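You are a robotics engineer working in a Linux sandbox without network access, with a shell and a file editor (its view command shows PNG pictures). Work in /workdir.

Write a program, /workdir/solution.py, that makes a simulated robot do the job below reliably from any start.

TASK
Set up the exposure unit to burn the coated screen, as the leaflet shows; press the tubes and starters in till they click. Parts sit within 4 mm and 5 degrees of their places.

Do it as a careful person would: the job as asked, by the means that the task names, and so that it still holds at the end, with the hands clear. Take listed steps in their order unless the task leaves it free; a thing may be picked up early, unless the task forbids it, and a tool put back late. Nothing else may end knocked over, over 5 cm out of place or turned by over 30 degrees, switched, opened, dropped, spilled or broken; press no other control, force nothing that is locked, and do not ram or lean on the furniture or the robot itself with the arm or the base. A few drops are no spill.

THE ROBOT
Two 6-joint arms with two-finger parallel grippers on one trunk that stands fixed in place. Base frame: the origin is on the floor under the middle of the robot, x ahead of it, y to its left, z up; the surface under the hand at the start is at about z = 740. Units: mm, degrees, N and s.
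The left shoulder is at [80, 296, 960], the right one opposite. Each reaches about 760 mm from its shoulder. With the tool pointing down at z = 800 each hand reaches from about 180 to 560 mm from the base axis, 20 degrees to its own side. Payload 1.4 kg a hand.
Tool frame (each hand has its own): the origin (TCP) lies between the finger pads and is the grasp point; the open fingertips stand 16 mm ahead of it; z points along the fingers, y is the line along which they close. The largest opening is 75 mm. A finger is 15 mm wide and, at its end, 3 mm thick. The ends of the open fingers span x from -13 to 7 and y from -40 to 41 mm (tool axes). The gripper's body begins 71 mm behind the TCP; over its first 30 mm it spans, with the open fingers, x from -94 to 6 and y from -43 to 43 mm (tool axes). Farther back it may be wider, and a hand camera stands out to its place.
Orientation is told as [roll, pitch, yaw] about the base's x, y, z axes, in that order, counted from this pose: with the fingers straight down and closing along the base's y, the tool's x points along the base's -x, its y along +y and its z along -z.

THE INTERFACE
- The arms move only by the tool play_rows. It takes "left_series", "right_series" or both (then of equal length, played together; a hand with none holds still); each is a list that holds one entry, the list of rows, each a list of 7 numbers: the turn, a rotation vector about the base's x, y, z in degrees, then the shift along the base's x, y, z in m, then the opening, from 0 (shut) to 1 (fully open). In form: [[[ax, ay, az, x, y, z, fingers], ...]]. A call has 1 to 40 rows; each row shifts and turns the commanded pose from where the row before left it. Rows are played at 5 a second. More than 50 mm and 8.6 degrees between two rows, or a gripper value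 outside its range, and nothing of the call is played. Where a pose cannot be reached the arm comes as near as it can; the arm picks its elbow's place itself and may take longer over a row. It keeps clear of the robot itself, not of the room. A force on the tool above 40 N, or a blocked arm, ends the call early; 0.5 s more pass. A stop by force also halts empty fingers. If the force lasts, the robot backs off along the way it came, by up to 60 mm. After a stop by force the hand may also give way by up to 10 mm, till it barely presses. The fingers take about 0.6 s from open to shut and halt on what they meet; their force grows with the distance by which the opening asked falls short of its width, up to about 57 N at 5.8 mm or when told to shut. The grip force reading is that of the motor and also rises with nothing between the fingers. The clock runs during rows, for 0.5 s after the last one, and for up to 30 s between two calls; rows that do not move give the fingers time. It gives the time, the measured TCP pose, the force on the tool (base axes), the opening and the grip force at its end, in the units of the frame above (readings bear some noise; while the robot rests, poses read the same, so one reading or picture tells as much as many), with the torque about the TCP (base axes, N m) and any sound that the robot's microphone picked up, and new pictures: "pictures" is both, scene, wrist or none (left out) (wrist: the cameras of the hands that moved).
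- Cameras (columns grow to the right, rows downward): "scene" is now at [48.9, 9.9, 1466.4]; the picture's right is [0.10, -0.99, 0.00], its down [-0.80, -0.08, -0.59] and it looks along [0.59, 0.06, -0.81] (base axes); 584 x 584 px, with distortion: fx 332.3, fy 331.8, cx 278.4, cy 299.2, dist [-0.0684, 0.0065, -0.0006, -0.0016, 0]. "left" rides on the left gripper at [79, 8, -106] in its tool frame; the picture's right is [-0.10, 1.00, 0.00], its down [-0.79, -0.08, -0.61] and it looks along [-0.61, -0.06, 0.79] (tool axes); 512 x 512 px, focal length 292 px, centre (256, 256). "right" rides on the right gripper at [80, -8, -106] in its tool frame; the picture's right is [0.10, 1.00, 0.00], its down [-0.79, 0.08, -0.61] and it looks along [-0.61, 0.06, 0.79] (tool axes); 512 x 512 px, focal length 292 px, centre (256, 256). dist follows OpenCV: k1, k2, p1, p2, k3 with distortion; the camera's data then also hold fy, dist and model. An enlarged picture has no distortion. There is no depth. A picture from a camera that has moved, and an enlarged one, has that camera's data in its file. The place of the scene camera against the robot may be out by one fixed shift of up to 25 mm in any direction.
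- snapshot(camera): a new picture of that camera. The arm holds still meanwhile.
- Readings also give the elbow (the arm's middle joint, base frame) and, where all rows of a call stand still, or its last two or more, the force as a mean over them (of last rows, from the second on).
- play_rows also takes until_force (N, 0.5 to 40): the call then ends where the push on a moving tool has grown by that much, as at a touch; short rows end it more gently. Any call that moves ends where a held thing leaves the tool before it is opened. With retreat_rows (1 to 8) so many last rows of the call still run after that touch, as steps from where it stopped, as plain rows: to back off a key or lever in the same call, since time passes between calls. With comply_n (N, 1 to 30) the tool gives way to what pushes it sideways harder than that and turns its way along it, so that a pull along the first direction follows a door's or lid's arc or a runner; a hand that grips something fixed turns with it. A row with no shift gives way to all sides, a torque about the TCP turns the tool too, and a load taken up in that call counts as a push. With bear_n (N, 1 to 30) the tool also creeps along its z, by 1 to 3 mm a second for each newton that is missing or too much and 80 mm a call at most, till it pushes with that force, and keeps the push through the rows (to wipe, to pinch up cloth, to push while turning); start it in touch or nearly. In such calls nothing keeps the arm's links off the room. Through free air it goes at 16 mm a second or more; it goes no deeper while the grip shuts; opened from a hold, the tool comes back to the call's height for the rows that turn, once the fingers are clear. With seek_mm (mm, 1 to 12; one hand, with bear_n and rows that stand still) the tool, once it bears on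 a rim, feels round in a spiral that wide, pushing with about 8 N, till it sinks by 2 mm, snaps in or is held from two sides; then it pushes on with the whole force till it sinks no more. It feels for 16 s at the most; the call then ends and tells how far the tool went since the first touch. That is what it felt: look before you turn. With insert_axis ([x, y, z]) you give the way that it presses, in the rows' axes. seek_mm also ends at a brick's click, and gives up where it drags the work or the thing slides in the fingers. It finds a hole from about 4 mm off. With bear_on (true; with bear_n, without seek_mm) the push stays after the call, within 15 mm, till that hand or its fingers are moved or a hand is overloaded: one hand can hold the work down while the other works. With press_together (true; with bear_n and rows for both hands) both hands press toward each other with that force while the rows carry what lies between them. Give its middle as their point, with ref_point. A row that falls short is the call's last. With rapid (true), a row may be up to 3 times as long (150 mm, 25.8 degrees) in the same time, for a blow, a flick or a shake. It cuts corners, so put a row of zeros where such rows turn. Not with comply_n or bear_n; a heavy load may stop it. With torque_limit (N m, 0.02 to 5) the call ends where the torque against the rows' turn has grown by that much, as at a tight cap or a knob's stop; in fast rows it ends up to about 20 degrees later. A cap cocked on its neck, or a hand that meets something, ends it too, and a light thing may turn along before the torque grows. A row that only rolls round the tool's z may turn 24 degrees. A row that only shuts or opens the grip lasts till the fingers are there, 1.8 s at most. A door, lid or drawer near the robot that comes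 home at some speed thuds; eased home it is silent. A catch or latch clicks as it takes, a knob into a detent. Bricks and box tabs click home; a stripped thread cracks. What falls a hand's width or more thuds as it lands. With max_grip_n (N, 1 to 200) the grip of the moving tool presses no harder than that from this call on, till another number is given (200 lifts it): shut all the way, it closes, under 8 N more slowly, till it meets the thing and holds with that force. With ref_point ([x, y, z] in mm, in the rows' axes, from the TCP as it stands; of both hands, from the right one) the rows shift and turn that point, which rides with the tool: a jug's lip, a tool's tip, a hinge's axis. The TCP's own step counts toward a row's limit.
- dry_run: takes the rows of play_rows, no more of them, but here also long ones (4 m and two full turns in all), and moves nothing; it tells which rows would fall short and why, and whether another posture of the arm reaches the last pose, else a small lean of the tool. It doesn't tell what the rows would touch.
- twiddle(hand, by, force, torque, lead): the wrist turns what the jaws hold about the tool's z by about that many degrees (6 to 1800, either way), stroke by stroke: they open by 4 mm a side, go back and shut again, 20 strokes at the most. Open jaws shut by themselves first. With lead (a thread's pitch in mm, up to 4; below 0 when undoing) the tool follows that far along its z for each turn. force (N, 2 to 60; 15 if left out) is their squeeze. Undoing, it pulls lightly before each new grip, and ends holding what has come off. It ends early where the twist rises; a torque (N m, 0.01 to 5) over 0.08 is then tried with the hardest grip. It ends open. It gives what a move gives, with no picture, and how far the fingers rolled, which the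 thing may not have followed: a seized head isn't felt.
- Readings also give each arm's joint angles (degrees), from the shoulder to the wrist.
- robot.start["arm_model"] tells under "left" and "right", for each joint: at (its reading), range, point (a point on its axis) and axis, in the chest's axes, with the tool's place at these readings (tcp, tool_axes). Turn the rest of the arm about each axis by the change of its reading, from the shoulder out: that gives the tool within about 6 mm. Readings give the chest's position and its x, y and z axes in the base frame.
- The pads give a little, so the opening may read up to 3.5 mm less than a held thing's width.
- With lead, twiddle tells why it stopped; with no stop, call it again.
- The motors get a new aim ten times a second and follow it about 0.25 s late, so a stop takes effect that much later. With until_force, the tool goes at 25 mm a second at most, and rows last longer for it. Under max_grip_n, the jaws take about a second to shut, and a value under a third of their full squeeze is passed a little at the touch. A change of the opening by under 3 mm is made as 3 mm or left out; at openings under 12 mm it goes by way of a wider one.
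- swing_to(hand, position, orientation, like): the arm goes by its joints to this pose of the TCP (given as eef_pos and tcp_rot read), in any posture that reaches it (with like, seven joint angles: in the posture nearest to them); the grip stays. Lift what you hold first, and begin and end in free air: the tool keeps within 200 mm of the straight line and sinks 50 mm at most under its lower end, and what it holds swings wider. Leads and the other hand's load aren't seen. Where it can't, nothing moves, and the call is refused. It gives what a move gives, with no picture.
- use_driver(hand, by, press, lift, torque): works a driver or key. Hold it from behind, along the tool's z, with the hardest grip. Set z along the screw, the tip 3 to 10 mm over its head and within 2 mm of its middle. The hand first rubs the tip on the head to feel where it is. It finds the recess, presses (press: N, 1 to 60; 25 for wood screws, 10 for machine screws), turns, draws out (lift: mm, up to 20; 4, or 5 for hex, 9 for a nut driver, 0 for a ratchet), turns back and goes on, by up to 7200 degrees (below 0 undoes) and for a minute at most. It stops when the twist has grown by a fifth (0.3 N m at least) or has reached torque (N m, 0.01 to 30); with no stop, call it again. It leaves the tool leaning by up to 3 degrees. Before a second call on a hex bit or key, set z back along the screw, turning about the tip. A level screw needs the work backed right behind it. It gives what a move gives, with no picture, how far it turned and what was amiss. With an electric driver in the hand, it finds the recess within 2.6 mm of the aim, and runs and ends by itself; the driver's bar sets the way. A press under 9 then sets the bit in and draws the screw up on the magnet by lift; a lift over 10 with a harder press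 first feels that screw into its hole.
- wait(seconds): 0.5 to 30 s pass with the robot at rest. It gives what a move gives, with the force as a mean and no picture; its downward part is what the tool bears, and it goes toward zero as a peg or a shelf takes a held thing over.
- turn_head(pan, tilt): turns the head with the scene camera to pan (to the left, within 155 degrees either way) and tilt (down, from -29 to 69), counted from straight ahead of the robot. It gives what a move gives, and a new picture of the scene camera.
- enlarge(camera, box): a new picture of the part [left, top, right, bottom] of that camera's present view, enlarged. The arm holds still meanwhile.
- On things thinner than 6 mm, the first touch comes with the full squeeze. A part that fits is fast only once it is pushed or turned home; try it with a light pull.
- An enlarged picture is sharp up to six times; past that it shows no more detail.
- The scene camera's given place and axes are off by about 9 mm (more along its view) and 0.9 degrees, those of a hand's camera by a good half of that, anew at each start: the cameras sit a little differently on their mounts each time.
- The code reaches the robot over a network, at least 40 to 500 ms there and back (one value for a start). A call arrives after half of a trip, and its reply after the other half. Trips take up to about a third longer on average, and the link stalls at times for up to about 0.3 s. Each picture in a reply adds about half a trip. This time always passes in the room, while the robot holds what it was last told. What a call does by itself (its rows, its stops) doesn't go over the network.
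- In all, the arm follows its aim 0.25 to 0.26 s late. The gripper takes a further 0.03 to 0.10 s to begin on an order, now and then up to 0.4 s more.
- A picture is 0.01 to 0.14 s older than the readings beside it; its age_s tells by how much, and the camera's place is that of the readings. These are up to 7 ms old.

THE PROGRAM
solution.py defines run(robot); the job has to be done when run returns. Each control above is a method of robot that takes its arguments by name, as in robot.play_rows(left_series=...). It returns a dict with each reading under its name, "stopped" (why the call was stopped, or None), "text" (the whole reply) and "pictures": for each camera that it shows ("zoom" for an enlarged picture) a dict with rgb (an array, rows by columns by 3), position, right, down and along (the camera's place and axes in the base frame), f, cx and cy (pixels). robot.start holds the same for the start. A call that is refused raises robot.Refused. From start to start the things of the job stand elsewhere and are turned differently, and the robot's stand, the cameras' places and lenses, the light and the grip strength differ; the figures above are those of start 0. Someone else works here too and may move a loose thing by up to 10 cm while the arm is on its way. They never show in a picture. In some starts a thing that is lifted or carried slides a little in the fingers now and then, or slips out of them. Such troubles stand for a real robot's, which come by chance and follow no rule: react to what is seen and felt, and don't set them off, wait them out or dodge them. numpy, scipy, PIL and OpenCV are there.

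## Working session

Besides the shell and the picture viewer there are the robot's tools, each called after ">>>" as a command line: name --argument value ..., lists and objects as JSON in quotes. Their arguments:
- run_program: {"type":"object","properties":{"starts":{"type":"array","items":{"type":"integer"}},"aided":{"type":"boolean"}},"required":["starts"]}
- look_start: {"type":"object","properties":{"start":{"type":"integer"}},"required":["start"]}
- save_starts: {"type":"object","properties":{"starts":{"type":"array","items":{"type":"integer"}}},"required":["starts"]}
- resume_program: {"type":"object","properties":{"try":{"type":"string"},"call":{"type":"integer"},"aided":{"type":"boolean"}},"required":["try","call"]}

Start 0 reads:
t: 0.0
left_eef_pos: [317.4, 232.9, 974.5]
left_tcp_rot: [0.5, 0.9, 0.0]
left_force: [-0.6, 0.3, -0.1]
left_ft_torque: [0.01, 0.02, -0.01]
left_width: 75.0
left_grasp_force: 0.1
left_joint angles: [12.7, 8.8, 0.0, 96.4, 75.7, 90.3, 12.7]
left_elbow: [118.8, 287.0, 1220.8]
right_eef_pos: [285.0, -426.8, 971.3]
right_tcp_rot: [-0.9, 0.3, 0.0]
right_force: [-0.3, 0.3, 0.6]
right_ft_torque: [0.0, -0.05, -0.01]
right_width: 75.0
right_grasp_force: 0.1
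right_joint angles: [-24.7, 5.4, 0.0, 100.9, 73.5, 90.9, -24.7]
right_elbow: [100.8, -318.9, 1223.0]
chest position: [-0.2, 0.0, 960.0]
chest axes: [[1.0, -0.0002, 0.0], [0.0002, 1.0, 0.0], [0.0, 0.0, 1.0]]
head pan, tilt: [5.9, 53.9]
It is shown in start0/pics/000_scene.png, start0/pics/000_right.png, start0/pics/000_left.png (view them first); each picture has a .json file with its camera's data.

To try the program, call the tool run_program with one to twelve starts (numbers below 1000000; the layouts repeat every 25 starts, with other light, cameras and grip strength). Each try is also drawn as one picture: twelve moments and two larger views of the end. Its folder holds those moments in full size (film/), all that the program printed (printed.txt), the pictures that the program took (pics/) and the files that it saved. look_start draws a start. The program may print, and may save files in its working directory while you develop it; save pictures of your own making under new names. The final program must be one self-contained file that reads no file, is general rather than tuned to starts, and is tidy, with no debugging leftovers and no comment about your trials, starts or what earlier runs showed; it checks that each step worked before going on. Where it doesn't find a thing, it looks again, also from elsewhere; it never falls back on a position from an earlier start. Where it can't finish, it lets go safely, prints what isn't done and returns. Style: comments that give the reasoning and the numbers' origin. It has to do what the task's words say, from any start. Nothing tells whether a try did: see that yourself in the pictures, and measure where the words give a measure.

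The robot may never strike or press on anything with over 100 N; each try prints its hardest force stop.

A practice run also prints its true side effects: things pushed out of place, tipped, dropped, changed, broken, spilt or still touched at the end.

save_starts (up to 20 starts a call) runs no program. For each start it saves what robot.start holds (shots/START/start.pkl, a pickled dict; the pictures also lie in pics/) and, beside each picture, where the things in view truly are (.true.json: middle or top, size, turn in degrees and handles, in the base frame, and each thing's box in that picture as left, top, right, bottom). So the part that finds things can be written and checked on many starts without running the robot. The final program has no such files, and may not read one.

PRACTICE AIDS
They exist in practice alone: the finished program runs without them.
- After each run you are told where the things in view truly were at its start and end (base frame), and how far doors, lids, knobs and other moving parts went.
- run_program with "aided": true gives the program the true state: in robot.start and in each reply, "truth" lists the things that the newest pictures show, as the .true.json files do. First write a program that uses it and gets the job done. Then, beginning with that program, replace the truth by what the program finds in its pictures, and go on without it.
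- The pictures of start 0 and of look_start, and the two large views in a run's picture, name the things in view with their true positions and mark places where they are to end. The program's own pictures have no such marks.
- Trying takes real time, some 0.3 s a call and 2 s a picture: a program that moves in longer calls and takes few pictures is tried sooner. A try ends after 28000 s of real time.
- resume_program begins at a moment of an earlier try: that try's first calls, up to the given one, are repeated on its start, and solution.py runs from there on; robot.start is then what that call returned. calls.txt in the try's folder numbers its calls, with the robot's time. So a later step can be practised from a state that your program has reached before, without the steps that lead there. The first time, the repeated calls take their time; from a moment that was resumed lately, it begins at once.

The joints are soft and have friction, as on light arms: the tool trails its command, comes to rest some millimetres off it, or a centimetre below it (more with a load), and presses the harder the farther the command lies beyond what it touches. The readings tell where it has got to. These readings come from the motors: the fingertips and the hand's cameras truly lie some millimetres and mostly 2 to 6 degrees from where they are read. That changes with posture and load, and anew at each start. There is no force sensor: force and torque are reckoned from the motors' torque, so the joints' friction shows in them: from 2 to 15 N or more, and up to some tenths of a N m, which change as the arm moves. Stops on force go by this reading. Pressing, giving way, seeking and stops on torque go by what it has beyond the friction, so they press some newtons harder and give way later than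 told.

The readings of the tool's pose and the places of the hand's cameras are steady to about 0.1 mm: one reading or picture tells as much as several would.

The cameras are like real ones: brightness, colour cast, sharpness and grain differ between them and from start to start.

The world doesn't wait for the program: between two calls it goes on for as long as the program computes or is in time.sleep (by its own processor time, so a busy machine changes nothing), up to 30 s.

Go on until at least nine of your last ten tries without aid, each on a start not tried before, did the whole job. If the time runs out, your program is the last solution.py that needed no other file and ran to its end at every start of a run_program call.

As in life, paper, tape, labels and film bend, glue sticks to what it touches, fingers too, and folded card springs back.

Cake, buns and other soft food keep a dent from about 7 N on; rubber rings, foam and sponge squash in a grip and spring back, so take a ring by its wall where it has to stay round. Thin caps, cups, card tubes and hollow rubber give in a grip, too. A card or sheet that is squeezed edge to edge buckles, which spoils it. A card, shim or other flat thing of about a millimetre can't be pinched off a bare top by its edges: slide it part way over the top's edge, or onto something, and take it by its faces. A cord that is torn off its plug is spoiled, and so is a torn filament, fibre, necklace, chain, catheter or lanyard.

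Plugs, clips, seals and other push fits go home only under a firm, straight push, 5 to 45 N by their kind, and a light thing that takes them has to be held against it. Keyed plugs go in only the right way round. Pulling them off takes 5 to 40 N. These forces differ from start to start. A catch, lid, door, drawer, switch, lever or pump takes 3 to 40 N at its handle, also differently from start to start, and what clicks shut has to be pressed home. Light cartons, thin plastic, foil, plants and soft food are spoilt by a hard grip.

```bash
cd /workdir; ls -laR . | head -50; cat start0/pics/*.json; nproc; free -g; python3 --version
```

```text
.:
total 16
drwxr-xr-x  4 agent agent 4096 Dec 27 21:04 .
drwxr-xr-x 22 root  root  4096 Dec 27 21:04 ..
drwxr-xr-x  2 agent agent 4096 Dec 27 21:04 pics
drwxr-xr-x  3 agent agent 4096 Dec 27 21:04 start0

./pics:
total 8
drwxr-xr-x 2 agent agent 4096 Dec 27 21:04 .
drwxr-xr-x 4 agent agent 4096 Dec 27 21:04 ..

./start0:
total 12
drwxr-xr-x 3 agent agent 4096 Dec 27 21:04 .
drwxr-xr-x 4 agent agent 4096 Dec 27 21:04 ..
drwxr-xr-x 2 agent agent 4096 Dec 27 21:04 pics

./start0/pics:
total 1184
drwxr-xr-x 2 agent agent   4096 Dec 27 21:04 .
drwxr-xr-x 3 agent agent   4096 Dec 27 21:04 ..
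-rw-r--r-- 1 agent agent    194 Jan  1  1970 000_left.json
-rw-r--r-- 1 agent agent 354262 Jan  1  1970 000_left.png
-rw-r--r-- 1 agent agent    198 Jan  1  1970 000_right.json
-rw-r--r-- 1 agent agent 356588 Jan  1  1970 000_right.png
-rw-r--r-- 1 agent agent    272 Jan  1  1970 000_scene.json
-rw-r--r-- 1 agent agent 472631 Jan  1  1970 000_scene.png
{"position": [239.0, 239.1, 1082.8], "right": [0.097, 0.9952, 0.0064], "down": [0.7964, -0.0813, 0.5993], "along": [0.597, -0.053, -0.8005], "f": 292.3, "cx": 256.0, "cy": 256.0, "age_s": 0.032}{"position": [206.3, -432.9, 1077.9], "right": [-0.0981, 0.9951, -0.0151], "down": [0.7898, 0.0871, 0.6072], "along": [0.6056, 0.0475, -0.7944], "f": 292.3, "cx": 256.0, "cy": 256.0, "age_s": 0.027}{"position": [48.9, 9.9, 1466.4], "right": [0.1033, -0.9946, 0.0], "down": [-0.8041, -0.0835, -0.5886], "along": [0.5855, 0.0608, -0.8084], "f": 332.3, "cx": 278.4, "cy": 299.2, "fy": 331.8, "dist": [-0.0684, 0.0065, -0.0006, -0.0016, 0], "model": "radial", "age_s": 0.02}2
               total        used        free      shared  buff/cache   available
Mem:               3           0           3           0           0           3
Swap:              0           0           0
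Python 3.13.15
```

View /workdir/start0/pics/000_scene.png

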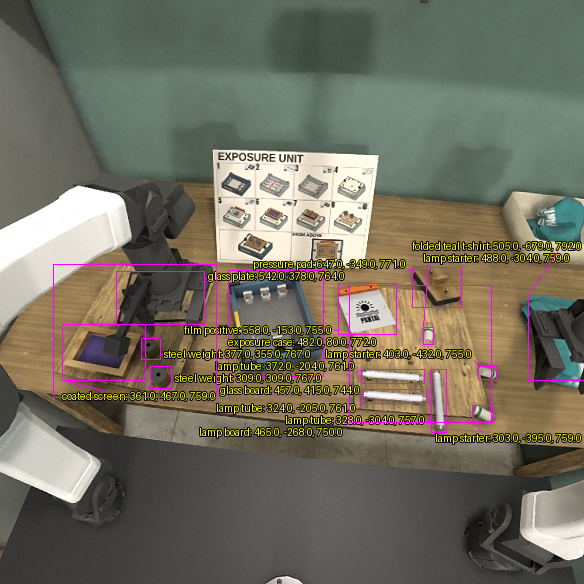

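View /workdir/start0/pics/000_right.png

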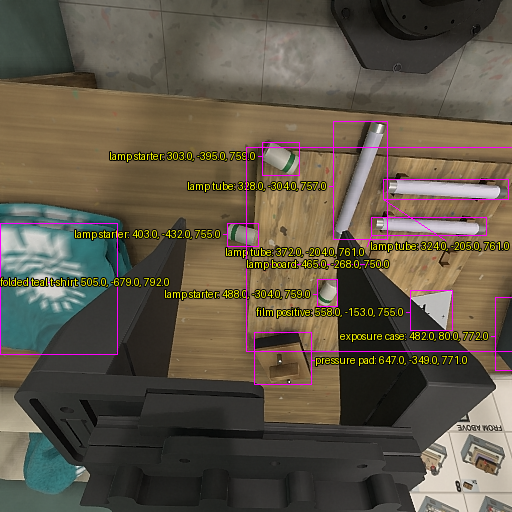

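View /workdir/start0/pics/000_left.png

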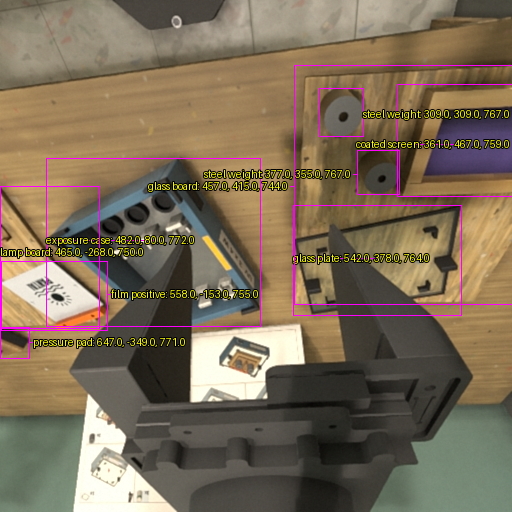

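```bash
cd /workdir; cat > solution.py <<'EOF'
import numpy as np, pickle
from PIL import Image
def run(robot):
    print(robot.start.keys())
    for k,v in robot.start.items():
        if k not in ('pictures',): print(k, v)
    print([m for m in dir(robot) if not m.startswith('_')])
    boxes=[[205,140,385,275],[210,160,298,230],[292,160,380,230],[210,195,298,275],[285,195,375,275],[220,265,330,375],[325,260,505,440],[50,250,230,410]]
    for i,b in enumerate(boxes):
        r=robot.enlarge(camera='scene',box=b)
        p=r['pictures']['zoom']
        print({k:v for k,v in p.items() if k!='rgb'},p['rgb'].shape, r.keys())
        print(r['text'])
EOF
```

```text
(no output)
```

>>> run_program --starts '[0]' --aided true

```text
start 0: the program ran to its end; ended at 1 s after 8 calls; force stops 0; side effects: none; picture: runs/001_start0/film.png
truly, at the start (base frame, mm): exposure case middle [482.0, 80.0, 772.0], turned -161.0 degrees; glass plate middle [542.0, 378.0, 764.0], turned -81.0 degrees; film positive middle [558.0, -153.0, 755.0], turned -71.0 degrees; coated screen middle [361.0, 467.0, 759.0], turned -94.0 degrees; pressure pad middle [647.0, -349.0, 771.0], turned -160.0 degrees; steel weight middle [377.0, 355.0, 767.0], turned 18.0 degrees; steel weight middle [309.0, 309.0, 767.0], turned -22.0 degrees; lamp tube middle [324.0, -205.0, 761.0], turned -89.0 degrees; lamp starter middle [303.0, -395.0, 759.0], turned -23.0 degrees; lamp tube middle [372.0, -204.0, 761.0], turned -89.0 degrees; lamp starter middle [403.0, -432.0, 755.0], turned -117.0 degrees; lamp tube middle [328.0, -304.0, 757.0], turned 176.0 degrees; lamp starter middle [488.0, -304.0, 759.0], turned -102.0 degrees; lamp board middle [465.0, -268.0, 750.0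], turned -89.0 degrees; glass board middle [457.0, 415.0, 744.0], turned -94.0 degrees; folded teal t-shirt middle [505.0, -679.0, 792.0], turned -90.0 degrees
truly, at the end (base frame, mm): exposure case middle [482.0, 80.0, 772.0], turned -161.0 degrees; glass plate middle [542.0, 378.0, 764.0], turned -81.0 degrees; film positive middle [558.0, -153.0, 755.0], turned -71.0 degrees; coated screen middle [361.0, 467.0, 759.0], turned -94.0 degrees; pressure pad middle [647.0, -349.0, 771.0], turned -160.0 degrees; steel weight middle [377.0, 355.0, 767.0], turned 18.0 degrees; steel weight middle [309.0, 309.0, 767.0], turned -22.0 degrees; lamp tube middle [324.0, -205.0, 761.0], turned -89.0 degrees; lamp starter middle [303.0, -395.0, 759.0], turned -23.0 degrees; lamp tube middle [372.0, -204.0, 761.0], turned -89.0 degrees; lamp starter middle [403.0, -432.0, 755.0], turned -117.0 degrees; lamp tube middle [328.0, -304.0, 757.0], turned 176.0 degrees; lamp starter middle [488.0, -304.0, 759.0], turned -102.0 degrees; lamp board middle [465.0, -268.0, 750.0], turned -89.0 degrees; glass board middle [457.0, 415.0, 744.0], turned -94.0 degrees; folded teal t-shirt middle [505.0, -679.0, 792.0], turned -90.0 degrees
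'text', '6.55 times; it has an f, cx and cy of its own', 'truth', 'pictures'])
6.55 times; it has an f, cx and cy of its own
{'position': array([  48.9,    9.9, 1466.4]), 'right': array([ 0.1036, -0.9946,  0.    ]), 'down': array([-0.8041, -0.0837, -0.5886]), 'along': array([ 0.5854,  0.061 , -0.8084]), 'f': 2155.5, 'cx': -88.6, 'cy': 977.8, 'age_s': 0.033} (584, 584, 3) dict_keys(['stopped', 'text', '6.49 times; it has an f, cx and cy of its own', 'truth', 'pictures'])
6.49 times; it has an f, cx and cy of its own
{'position': array([  48.9,    9.9, 1466.4]), 'right': array([ 0.1035, -0.9946,  0.    ]), 'down': array([-0.8041, -0.0837, -0.5886]), 'along': array([ 0.5854,  0.061 , -0.8084]), 'f': 2188.2, 'cx': 453.5, 'cy': 718.0, 'age_s': 0.017} (584, 584, 3) dict_keys(['stopped', 'text', '6.59 times; it has an f, cx and cy of its own', 'truth', 'pictures'])
6.59 times; it has an f, cx and cy of its own
{'position': array([  48.9,    9.9, 1466.4]), 'right': array([ 0.1035, -0.9946,  0.    ]), 'down': array([-0.8041, -0.0837, -0.5886]), 'along': array([ 0.5854,  0.0609, -0.8084]), 'f': 2123.8, 'cx': -42.5, 'cy': 707.0, 'age_s': 0.043} (584, 584, 3) dict_keys(['stopped', 'text', '6.39 times; it has an f, cx and cy of its own', 'truth', 'pictures'])
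6.39 times; it has an f, cx and cy of its own
{'position': array([  48.9,    9.9, 1466.4]), 'right': array([ 0.1035, -0.9946,  0.    ]), 'down': array([-0.8041, -0.0837, -0.5886]), 'along': array([ 0.5854,  0.0609, -0.8084]), 'f': 1753.2, 'cx': 309.6, 'cy': 180.9, 'age_s': 0.02} (584, 584, 3) dict_keys(['stopped', 'text', '5.28 times; it has an f, cx and cy of its own', 'truth', 'pictures'])
5.28 times; it has an f, cx and cy of its own
{'position': array([  48.9,    9.9, 1466.4]), 'right': array([ 0.1035, -0.9946,  0.    ]), 'down': array([-0.8041, -0.0837, -0.5886]), 'along': array([ 0.5854,  0.0609, -0.8084]), 'f': 1011.9, 'cx': -142.3, 'cy': 127.9, 'age_s': 0.046} (584, 584, 3) dict_keys(['stopped', 'text', '3.05 times; it has an f, cx and cy of its own', 'truth', 'pictures'])
3.05 times; it has an f, cx and cy of its own
{'position': array([  48.9,    9.9, 1466.4]), 'right': array([ 0.1035, -0.9946,  0.    ]), 'down': array([-0.8041, -0.0837, -0.5886]), 'along': array([ 0.5854,  0.0609, -0.8084]), 'f': 1027.9, 'cx': 733.7, 'cy': 191.6, 'age_s': 0.04} (584, 584, 3) dict_keys(['stopped', 'text', '3.09 times; it has an f, cx and cy of its own', 'truth', 'pictures'])
3.09 times; it has an f, cx and cy of its own
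```

>>> save_starts --starts '[0,1,2,3,4,5,6,7]'

```text
shots/0: start.pkl, pics/000_scene.true.json, pics/000_right.true.json, pics/000_left.true.json
shots/1: start.pkl, pics/000_scene.true.json, pics/000_right.true.json, pics/000_left.true.json
shots/2: start.pkl, pics/000_scene.true.json, pics/000_right.true.json, pics/000_left.true.json
shots/3: start.pkl, pics/000_scene.true.json, pics/000_right.true.json, pics/000_left.true.json
shots/4: start.pkl, pics/000_scene.true.json, pics/000_right.true.json, pics/000_left.true.json
shots/5: start.pkl, pics/000_scene.true.json, pics/000_right.true.json, pics/000_left.true.json
shots/6: start.pkl, pics/000_scene.true.json, pics/000_right.true.json, pics/000_left.true.json
shots/7: start.pkl, pics/000_scene.true.json, pics/000_right.true.json, pics/000_left.true.json
```

```bash
cd /workdir; ls -R runs/001_start0; head -c 9000 runs/001_start0/printed.txt; echo; cat shots/0/pics/000_scene.true.json
```

```text
runs/001_start0:
calls.txt
film
film.png
pics
printed.txt
solution.py

runs/001_start0/film:
00_0s.png
01_0s.png
02_0s.png
03_0s.png
04_0s.png
05_0s.png
06_1s.png
07_1s.png
08_1s.png
09_1s.png
10_1s.png
11_1s.png

runs/001_start0/pics:
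000_left.json
000_left.png
000_right.json
000_right.png
000_scene.json
000_scene.png
001_zoom.json
001_zoom.png
002_zoom.json
002_zoom.png
003_zoom.json
003_zoom.png
004_zoom.json
004_zoom.png
005_zoom.json
005_zoom.png
006_zoom.json
006_zoom.png
007_zoom.json
007_zoom.png
008_zoom.json
008_zoom.png
dict_keys(['stopped', 'text', 't', 'left_eef_pos', 'left_tcp_rot', 'left_force', 'left_ft_torque', 'left_width', 'left_grasp_force', 'left_joint angles', 'left_elbow', 'right_eef_pos', 'right_tcp_rot', 'right_force', 'right_ft_torque', 'right_width', 'right_grasp_force', 'right_joint angles', 'right_elbow', 'chest position', 'chest axes', 'head pan, tilt', 'truth', 'pictures', 'arm_model'])
stopped None
text t: 0.0
left_eef_pos: [317.4, 232.9, 974.5]
left_tcp_rot: [0.5, 0.9, 0.0]
left_force: [-0.6, 0.3, -0.1]
left_ft_torque: [0.01, 0.02, -0.01]
left_width: 75.0
left_grasp_force: 0.1
left_joint angles: [12.7, 8.8, 0.0, 96.4, 75.7, 90.3, 12.7]
left_elbow: [118.8, 287.0, 1220.8]
right_eef_pos: [285.0, -426.8, 971.3]
right_tcp_rot: [-0.9, 0.3, 0.0]
right_force: [-0.3, 0.3, 0.6]
right_ft_torque: [0.0, -0.05, -0.01]
right_width: 75.0
right_grasp_force: 0.1
right_joint angles: [-24.7, 5.4, 0.0, 100.9, 73.5, 90.9, -24.7]
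right_elbow: [100.8, -318.9, 1223.0]
chest position: [-0.2, 0.0, 960.0]
chest axes: [[1.0, -0.0002, 0.0], [0.0002, 1.0, 0.0], [0.0, 0.0, 1.0]]
head pan, tilt: [5.9, 53.9]
t 0.0
left_eef_pos [317.4, 232.9, 974.5]
left_tcp_rot [0.5, 0.9, 0.0]
left_force [-0.6, 0.3, -0.1]
left_ft_torque [0.01, 0.02, -0.01]
left_width 75.0
left_grasp_force 0.1
left_joint angles [12.7, 8.8, 0.0, 96.4, 75.7, 90.3, 12.7]
left_elbow [118.8, 287.0, 1220.8]
right_eef_pos [285.0, -426.8, 971.3]
right_tcp_rot [-0.9, 0.3, 0.0]
right_force [-0.3, 0.3, 0.6]
right_ft_torque [0.0, -0.05, -0.01]
right_width 75.0
right_grasp_force 0.1
right_joint angles [-24.7, 5.4, 0.0, 100.9, 73.5, 90.9, -24.7]
right_elbow [100.8, -318.9, 1223.0]
chest position [-0.2, 0.0, 960.0]
chest axes [[1.0, -0.0002, 0.0], [0.0002, 1.0, 0.0], [0.0, 0.0, 1.0]]
head pan, tilt [5.9, 53.9]
truth [{'name': 'exposure case', 'centre': [482.0, 80.0, 772.0], 'size': [228.0, 182.0, 65.0], 'yaw': -161.0, 'tilt': 0, 'foot_top_z': [740.0, 805.0]}, {'name': 'glass plate', 'centre': [542.0, 378.0, 764.0], 'size': [216.0, 168.0, 30.0], 'yaw': -81.0, 'tilt': 0, 'foot_top_z': [749.0, 779.0]}, {'name': 'film positive', 'centre': [558.0, -153.0, 755.0], 'size': [120.0, 126.0, 13.0], 'yaw': -71.0, 'tilt': 0, 'foot_top_z': [749.0, 762.0]}, {'name': 'coated screen', 'centre': [361.0, 467.0, 759.0], 'size': [150.0, 110.0, 20.0], 'yaw': -94.0, 'tilt': 0, 'foot_top_z': [749.0, 769.0]}, {'name': 'pressure pad', 'centre': [647.0, -349.0, 771.0], 'size': [115.0, 75.0, 47.0], 'yaw': -160.0, 'tilt': 7, 'foot_top_z': [740.0, 803.0]}, {'name': 'steel weight', 'centre': [377.0, 355.0, 767.0], 'size': [36.0, 36.0, 36.0], 'yaw': 18.0, 'tilt': 0, 'foot_top_z': [749.0, 785.0]}, {'name': 'steel weight', 'centre': [309.0, 309.0, 767.0], 'size': [36.0, 36.0, 36.0], 'yaw':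 -22.0, 'tilt': 0, 'foot_top_z': [749.0, 785.0]}, {'name': 'lamp tube', 'centre': [324.0, -205.0, 761.0], 'size': [136.0, 16.0, 16.0], 'yaw': -89.0, 'tilt': 7, 'foot_top_z': [752.0, 769.0]}, {'name': 'lamp starter', 'centre': [303.0, -395.0, 759.0], 'size': [21.0, 21.0, 36.0], 'yaw': -23.0, 'tilt': 90, 'foot_top_z': [747.0, 771.0]}, {'name': 'lamp tube', 'centre': [372.0, -204.0, 761.0], 'size': [136.0, 16.0, 16.0], 'yaw': -89.0, 'tilt': 7, 'foot_top_z': [752.0, 769.0]}, {'name': 'lamp starter', 'centre': [403.0, -432.0, 755.0], 'size': [21.0, 21.0, 36.0], 'yaw': -117.0, 'tilt': 110, 'foot_top_z': [738.0, 773.0]}, {'name': 'lamp tube', 'centre': [328.0, -304.0, 757.0], 'size': [136.0, 16.0, 16.0], 'yaw': 176.0, 'tilt': 9, 'foot_top_z': [748.0, 766.0]}, {'name': 'lamp starter', 'centre': [488.0, -304.0, 759.0], 'size': [21.0, 21.0, 36.0], 'yaw': -102.0, 'tilt': 90, 'foot_top_z': [748.0, 771.0]}, {'name': 'lamp board', 'centre': [465.0, -268.0, 750.0], 'size': [300.0, 340.0, 21.0], 'yaw': -89.0, 'tilt': 0, 'foot_top_z': [740.0, 761.0]}, {'name': 'glass board', 'centre': [457.0, 415.0, 744.0], 'size': [300.0, 340.0, 9.0], 'yaw': -94.0, 'tilt': 0, 'foot_top_z': [740.0, 749.0]}, {'name': 'folded teal t-shirt', 'centre': [505.0, -679.0, 792.0], 'size': [215.0, 244.0, 21.0], 'yaw': -90.0, 'tilt': 0, 'foot_top_z': [781.0, 802.0]}]
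arm_model {'left': {'at': [12.68, 8.84, 0.0, 96.42, 75.71, 90.28, 12.71], 'range': [[-148.0, 173.0], [-88.0, 118.0], [0.0, 0.0], [2.0, 175.0], [-88.0, 88.0], [2.0, 178.0], [-118.0, 118.0]], 'point': [[60.0, 300.0, -40.9], [79.5, 295.6, 0.0], [79.5, 295.6, 0.0], [119.1, 286.7, 260.9], [365.1, 231.3, 254.3], [402.4, 223.0, 179.6], [363.3, 231.9, 145.0]], 'axis': [[0.0, 0.0, -1.0], [0.2195, 0.9756, 0.0], [0.0, 0.0, 0.0], [0.2195, 0.9756, 0.0], [0.2195, 0.9756, 0.0], [0.9755, -0.2195, -0.0169], [0.0154, -0.0085, 0.9998]], 'slides': [False, False, False, False, False, False, False], 'tcp': [317.3, 233.0, 14.7], 'tool_axes': [[-0.9999, -0.0005, 0.0154], [-0.0004, 1.0, 0.0085], [-0.0154, 0.0085, -0.9998]]}, 'right': {'at': [-24.7, 5.45, 0.0, 100.95, 73.49, 90.9, -24.72], 'range': [[-148.0, 173.0], [-88.0, 118.0], [0.0, 0.0], [2.0, 175.0], [-88.0, 88.0], [2.0, 178.0], [-118.0, 118.0]], 'point': [[60.0, -300.0, -40.9], [78.2, -308.3, 0.0], [78.2, -308.3, 0.0], [100.9, -318.8, 262.8], [329.9, -424.1, 251.2], [365.9, -440.7, 177.3], [329.8, -424.7, 141.9]], 'axis': [[0.0, 0.0, 1.0], [0.4179, 0.9085, 0.0], [0.0, 0.0, 0.0], [0.4179, 0.9085, 0.0], [0.4179, 0.9085, 0.0], [-0.9085, 0.4179, -0.0021], [-0.0047, -0.0152, -0.9999]], 'slides': [False, False, False, False, False, False, False], 'tcp': [285.2, -426.7, 11.1], 'tool_axes': [[-1.0, -0.0003, 0.0047], [-0.0004, 0.9999, -0.0152], [-0.0047, -0.0152, -0.9999]]}}
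['Refused', 'start']
{'position': array([  48.9,    9.9, 1466.4]), 'right': array([ 0.1035, -0.9946,  0.    ]), 'down': array([-0.8041, -0.0837, -0.5886]), 'along': array([ 0.5854,  0.0609, -0.8084]), 'f': 1055.2, 'cx': 236.7, 'cy': 589.4, 'age_s': 0.023} (584, 584, 3) dict_keys(['stopped', 'text', '3.18 times; it has an f, cx and cy of its own', 'truth', 'pictures'])
3.18 times; it has an f, cx and cy of its own
{'position': array([  48.9,    9.9, 1466.4]), 'right': array([ 0.1036, -0.9946,  0.    ]), 'down': array([-0.8041, -0.0837, -0.5886]), 'along': array([ 0.5854,  0.061 , -0.8084]), 'f': 2176.4, 'cx': 453.6, 'cy': 982.3, 'age_s': 0.017} (584, 584, 3) dict_keys(['stopped', 'text', '6.55 times; it has an f, cx and cy of its own', 'truth', 'pictures'])
6.55 times; it has an f, cx and cy of its own
{'position': array([  48.9,    9.9, 1466.4]), 'right': array([ 0.1036, -0.9946,  0.    ]), 'down': array([-0.8041, -0.0837, -0.5886]), 'along': array([ 0.5854,  0.061 , -0.8084]), 'f': 2155.5, 'cx': -88.6, 'cy': 977.8, 'age_s': 0.033} (584, 584, 3) dict_keys(['stopped', 'text', '6.49 times; it has an f, cx and cy of its own', 'truth', 'pictures'])
6.49 times; it has an f, cx and cy of its own
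{'position': array([  48.9,    9.9, 1466.4]), 'right': array([ 0.1035, -0.9946,  0.    ]), 'down': array([-0.8041, -0.0837, -0.5886]), 'along': array([ 0.5854,  0.061 , -0.8084]), 'f': 2188.2, 'cx': 453.5, 'cy': 718.0, 'age_s': 0.017} (584, 584, 3) dict_keys(['stopped', 'text', '6.59 times; it has an f, cx and cy of its own', 'truth', 'pictures'])
6.59 times; it has an f, cx and cy of its own
{'position': array([  48.9,    9.9, 1466.4]), 'right': array([ 0.1035, -0.9946,  0.    ]), 'down': array([-0.8041, -0.0837, -0.5886]), 'along': array([ 0.5854,  0.0609, -0.8084]), 'f': 2123.8, 'cx': -42.5, 'cy': 707.0, 'age_s': 0.043} (584, 584, 3) dict_keys(['stopped', 'text', '6.39 times; it has an f, cx and cy of its own', 'truth', 'pictures'])
6.39 times; it has an f, cx and cy of its own
{'position': array([  48.9,    9.9, 1466.4]), 'right': array([ 0.1035, -0.9946,  0.    ]), 'down': array([-0.8041, -0.0837, -0.5886]), 'along': array([ 0.5854,  0.0609, -0.8084]), 'f': 1753.2, 'cx': 309.6, 'cy': 180.9, 'age_s': 0.02} (584, 584, 3) dict_keys(['stopped', 'text', '5.28 times; it has an f, cx and cy of its own', 'truth', 'pictures'])
5.28 times; it has an f, cx and cy of its own
{'position': array([  48.9,    9.9, 1466.4]), 'right': array([ 0.1035, -0.9946,  0.    ]), 'down': array([-0.8041, -0.0837, -0.5886]), 'along': array([ 0.5854,  0.0609, -0.8084]), 'f': 1011.9, 'cx': -142.3, 'cy': 127.9, 'age_s': 0.046} (584, 584, 3) dict_keys(['stopped', 'text', '3.05 times; it has an f, cx and cy of its own', 'truth', 'pictures'])
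3.05 times; it has an f, cx and cy of its own
{'position': array([  48.9,    9.9, 1466.4]), 'right': array([ 0.1035, -0.9946,  0.    ]), 'down': array([-0.8041, -0.0837, -0.5886]), 'along': array([ 0.5854,  0.0609, -0.8084]), 'f': 1027.9, 'cx': 733.7, 'cy': 191.6, 'age_s': 0.04} (584, 584, 3) dict_keys(['stopped', 'text', '3.09 times; it has an f, cx and cy of its own', 'truth', 'pictures'])
3.09 times; it has an f, cx and cy of its own

{"time_s": 0.0, "things": [{"name": "exposure case", "centre": [482.0, 80.0, 772.0], "size": [228.0, 182.0, 65.0], "yaw": -161.0, "tilt": 0, "foot_top_z": [740.0, 805.0], "box": [228, 270, 323, 376]}, {"name": "glass plate", "centre": [542.0, 378.0, 764.0], "size": [216.0, 168.0, 30.0], "yaw": -81.0, "tilt": 0, "foot_top_z": [749.0, 779.0], "box": [116, 271, 204, 324]}, {"name": "film positive", "centre": [558.0, -153.0, 755.0], "size": [120.0, 126.0, 13.0], "yaw": -71.0, "tilt": 0, "foot_top_z": [749.0, 762.0], "box": [338, 283, 396, 334]}, {"name": "coated screen", "centre": [361.0, 467.0, 759.0], "size": [150.0, 110.0, 20.0], "yaw": -94.0, "tilt": 0, "foot_top_z": [749.0, 769.0], "box": [62, 324, 145, 380]}, {"name": "pressure pad", "centre": [647.0, -349.0, 771.0], "size": [115.0, 75.0, 47.0], "yaw": -160.0, "tilt": 7, "foot_top_z": [740.0, 803.0], "box": [412, 267, 461, 307]}, {"name": "steel weight", "centre": [377.0, 355.0, 767.0], "size": [36.0, 36.0, 36.0], "yaw": 18.0, "tilt": 0, "foot_top_z": [749.0, 785.0], "box": [141, 338, 160, 359]}, {"name": "steel weight", "centre": [309.0, 309.0, 767.0], "size": [36.0, 36.0, 36.0], "yaw": -22.0, "tilt": 0, "foot_top_z": [749.0, 785.0], "box": [150, 366, 171, 388]}, {"name": "lamp tube", "centre": [324.0, -205.0, 761.0], "size": [136.0, 16.0, 16.0], "yaw": -89.0, "tilt": 7, "foot_top_z":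 [752.0, 769.0], "box": [362, 389, 426, 403]}, {"name": "lamp starter", "centre": [303.0, -395.0, 759.0], "size": [21.0, 21.0, 36.0], "yaw": -23.0, "tilt": 90, "foot_top_z": [747.0, 771.0], "box": [472, 405, 493, 422]}, {"name": "lamp tube", "centre": [372.0, -204.0, 761.0], "size": [136.0, 16.0, 16.0], "yaw": -89.0, "tilt": 7, "foot_top_z": [752.0, 769.0], "box": [361, 369, 424, 383]}, {"name": "lamp starter", "centre": [403.0, -432.0, 755.0], "size": [21.0, 21.0, 36.0], "yaw": -117.0, "tilt": 110, "foot_top_z": [738.0, 773.0], "box": [478, 366, 496, 379]}, {"name": "lamp tube", "centre": [328.0, -304.0, 757.0], "size": [136.0, 16.0, 16.0], "yaw": 176.0, "tilt": 9, "foot_top_z": [748.0, 766.0], "box": [431, 369, 446, 432]}, {"name": "lamp starter", "centre": [488.0, -304.0, 759.0], "size": [21.0, 21.0, 36.0], "yaw": -102.0, "tilt": 90, "foot_top_z": [748.0, 771.0], "box": [423, 327, 433, 344]}, {"name": "lamp board", "centre": [465.0, -268.0, 750.0], "size": [300.0, 340.0, 21.0], "yaw": -89.0, "tilt": 0, "foot_top_z": [740.0, 761.0], "box": [349, 285, 491, 422]}, {"name": "glass board", "centre": [457.0, 415.0, 744.0], "size": [300.0, 340.0, 9.0], "yaw": -94.0, "tilt": 0, "foot_top_z": [740.0, 749.0], "box": [53, 264, 216, 397]}, {"name": "folded teal t-shirt", "centre": [505.0, -679.0, 792.0], "size": [215.0, 244.0, 21.0], "yaw": -90.0, "tilt": 0, "foot_top_z": [781.0, 802.0], "box": [528, 295, 586, 380]}]}
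```

```bash
cd /workdir; mkdir -p v tools; cat > tools/mont.py <<'EOF'
import sys
from PIL import Image
def mont(files,out,cols=2,scale=1.0):
    ims=[Image.open(f).convert('RGB') for f in files]
    ims=[i.resize((int(i.width*scale),int(i.height*scale)),Image.LANCZOS) for i in ims]
    w=max(i.width for i in ims);h=max(i.height for i in ims)
    rows=(len(ims)+cols-1)//cols
    M=Image.new('RGB',(w*cols,h*rows))
    for k,i in enumerate(ims): M.paste(i,((k%cols)*w,(k//cols)*h))
    M.save(out)
if __name__=='__main__':
    mont(sys.argv[4:],sys.argv[1],int(sys.argv[2]),float(sys.argv[3]))
EOF
python3 tools/mont.py v/a.png 2 1.3 runs/001_start0/pics/00[2-5]_zoom.png; python3 tools/mont.py v/b.png 2 1.3 runs/001_start0/pics/00[1678]_zoom.png
```

```text
(no output)
```

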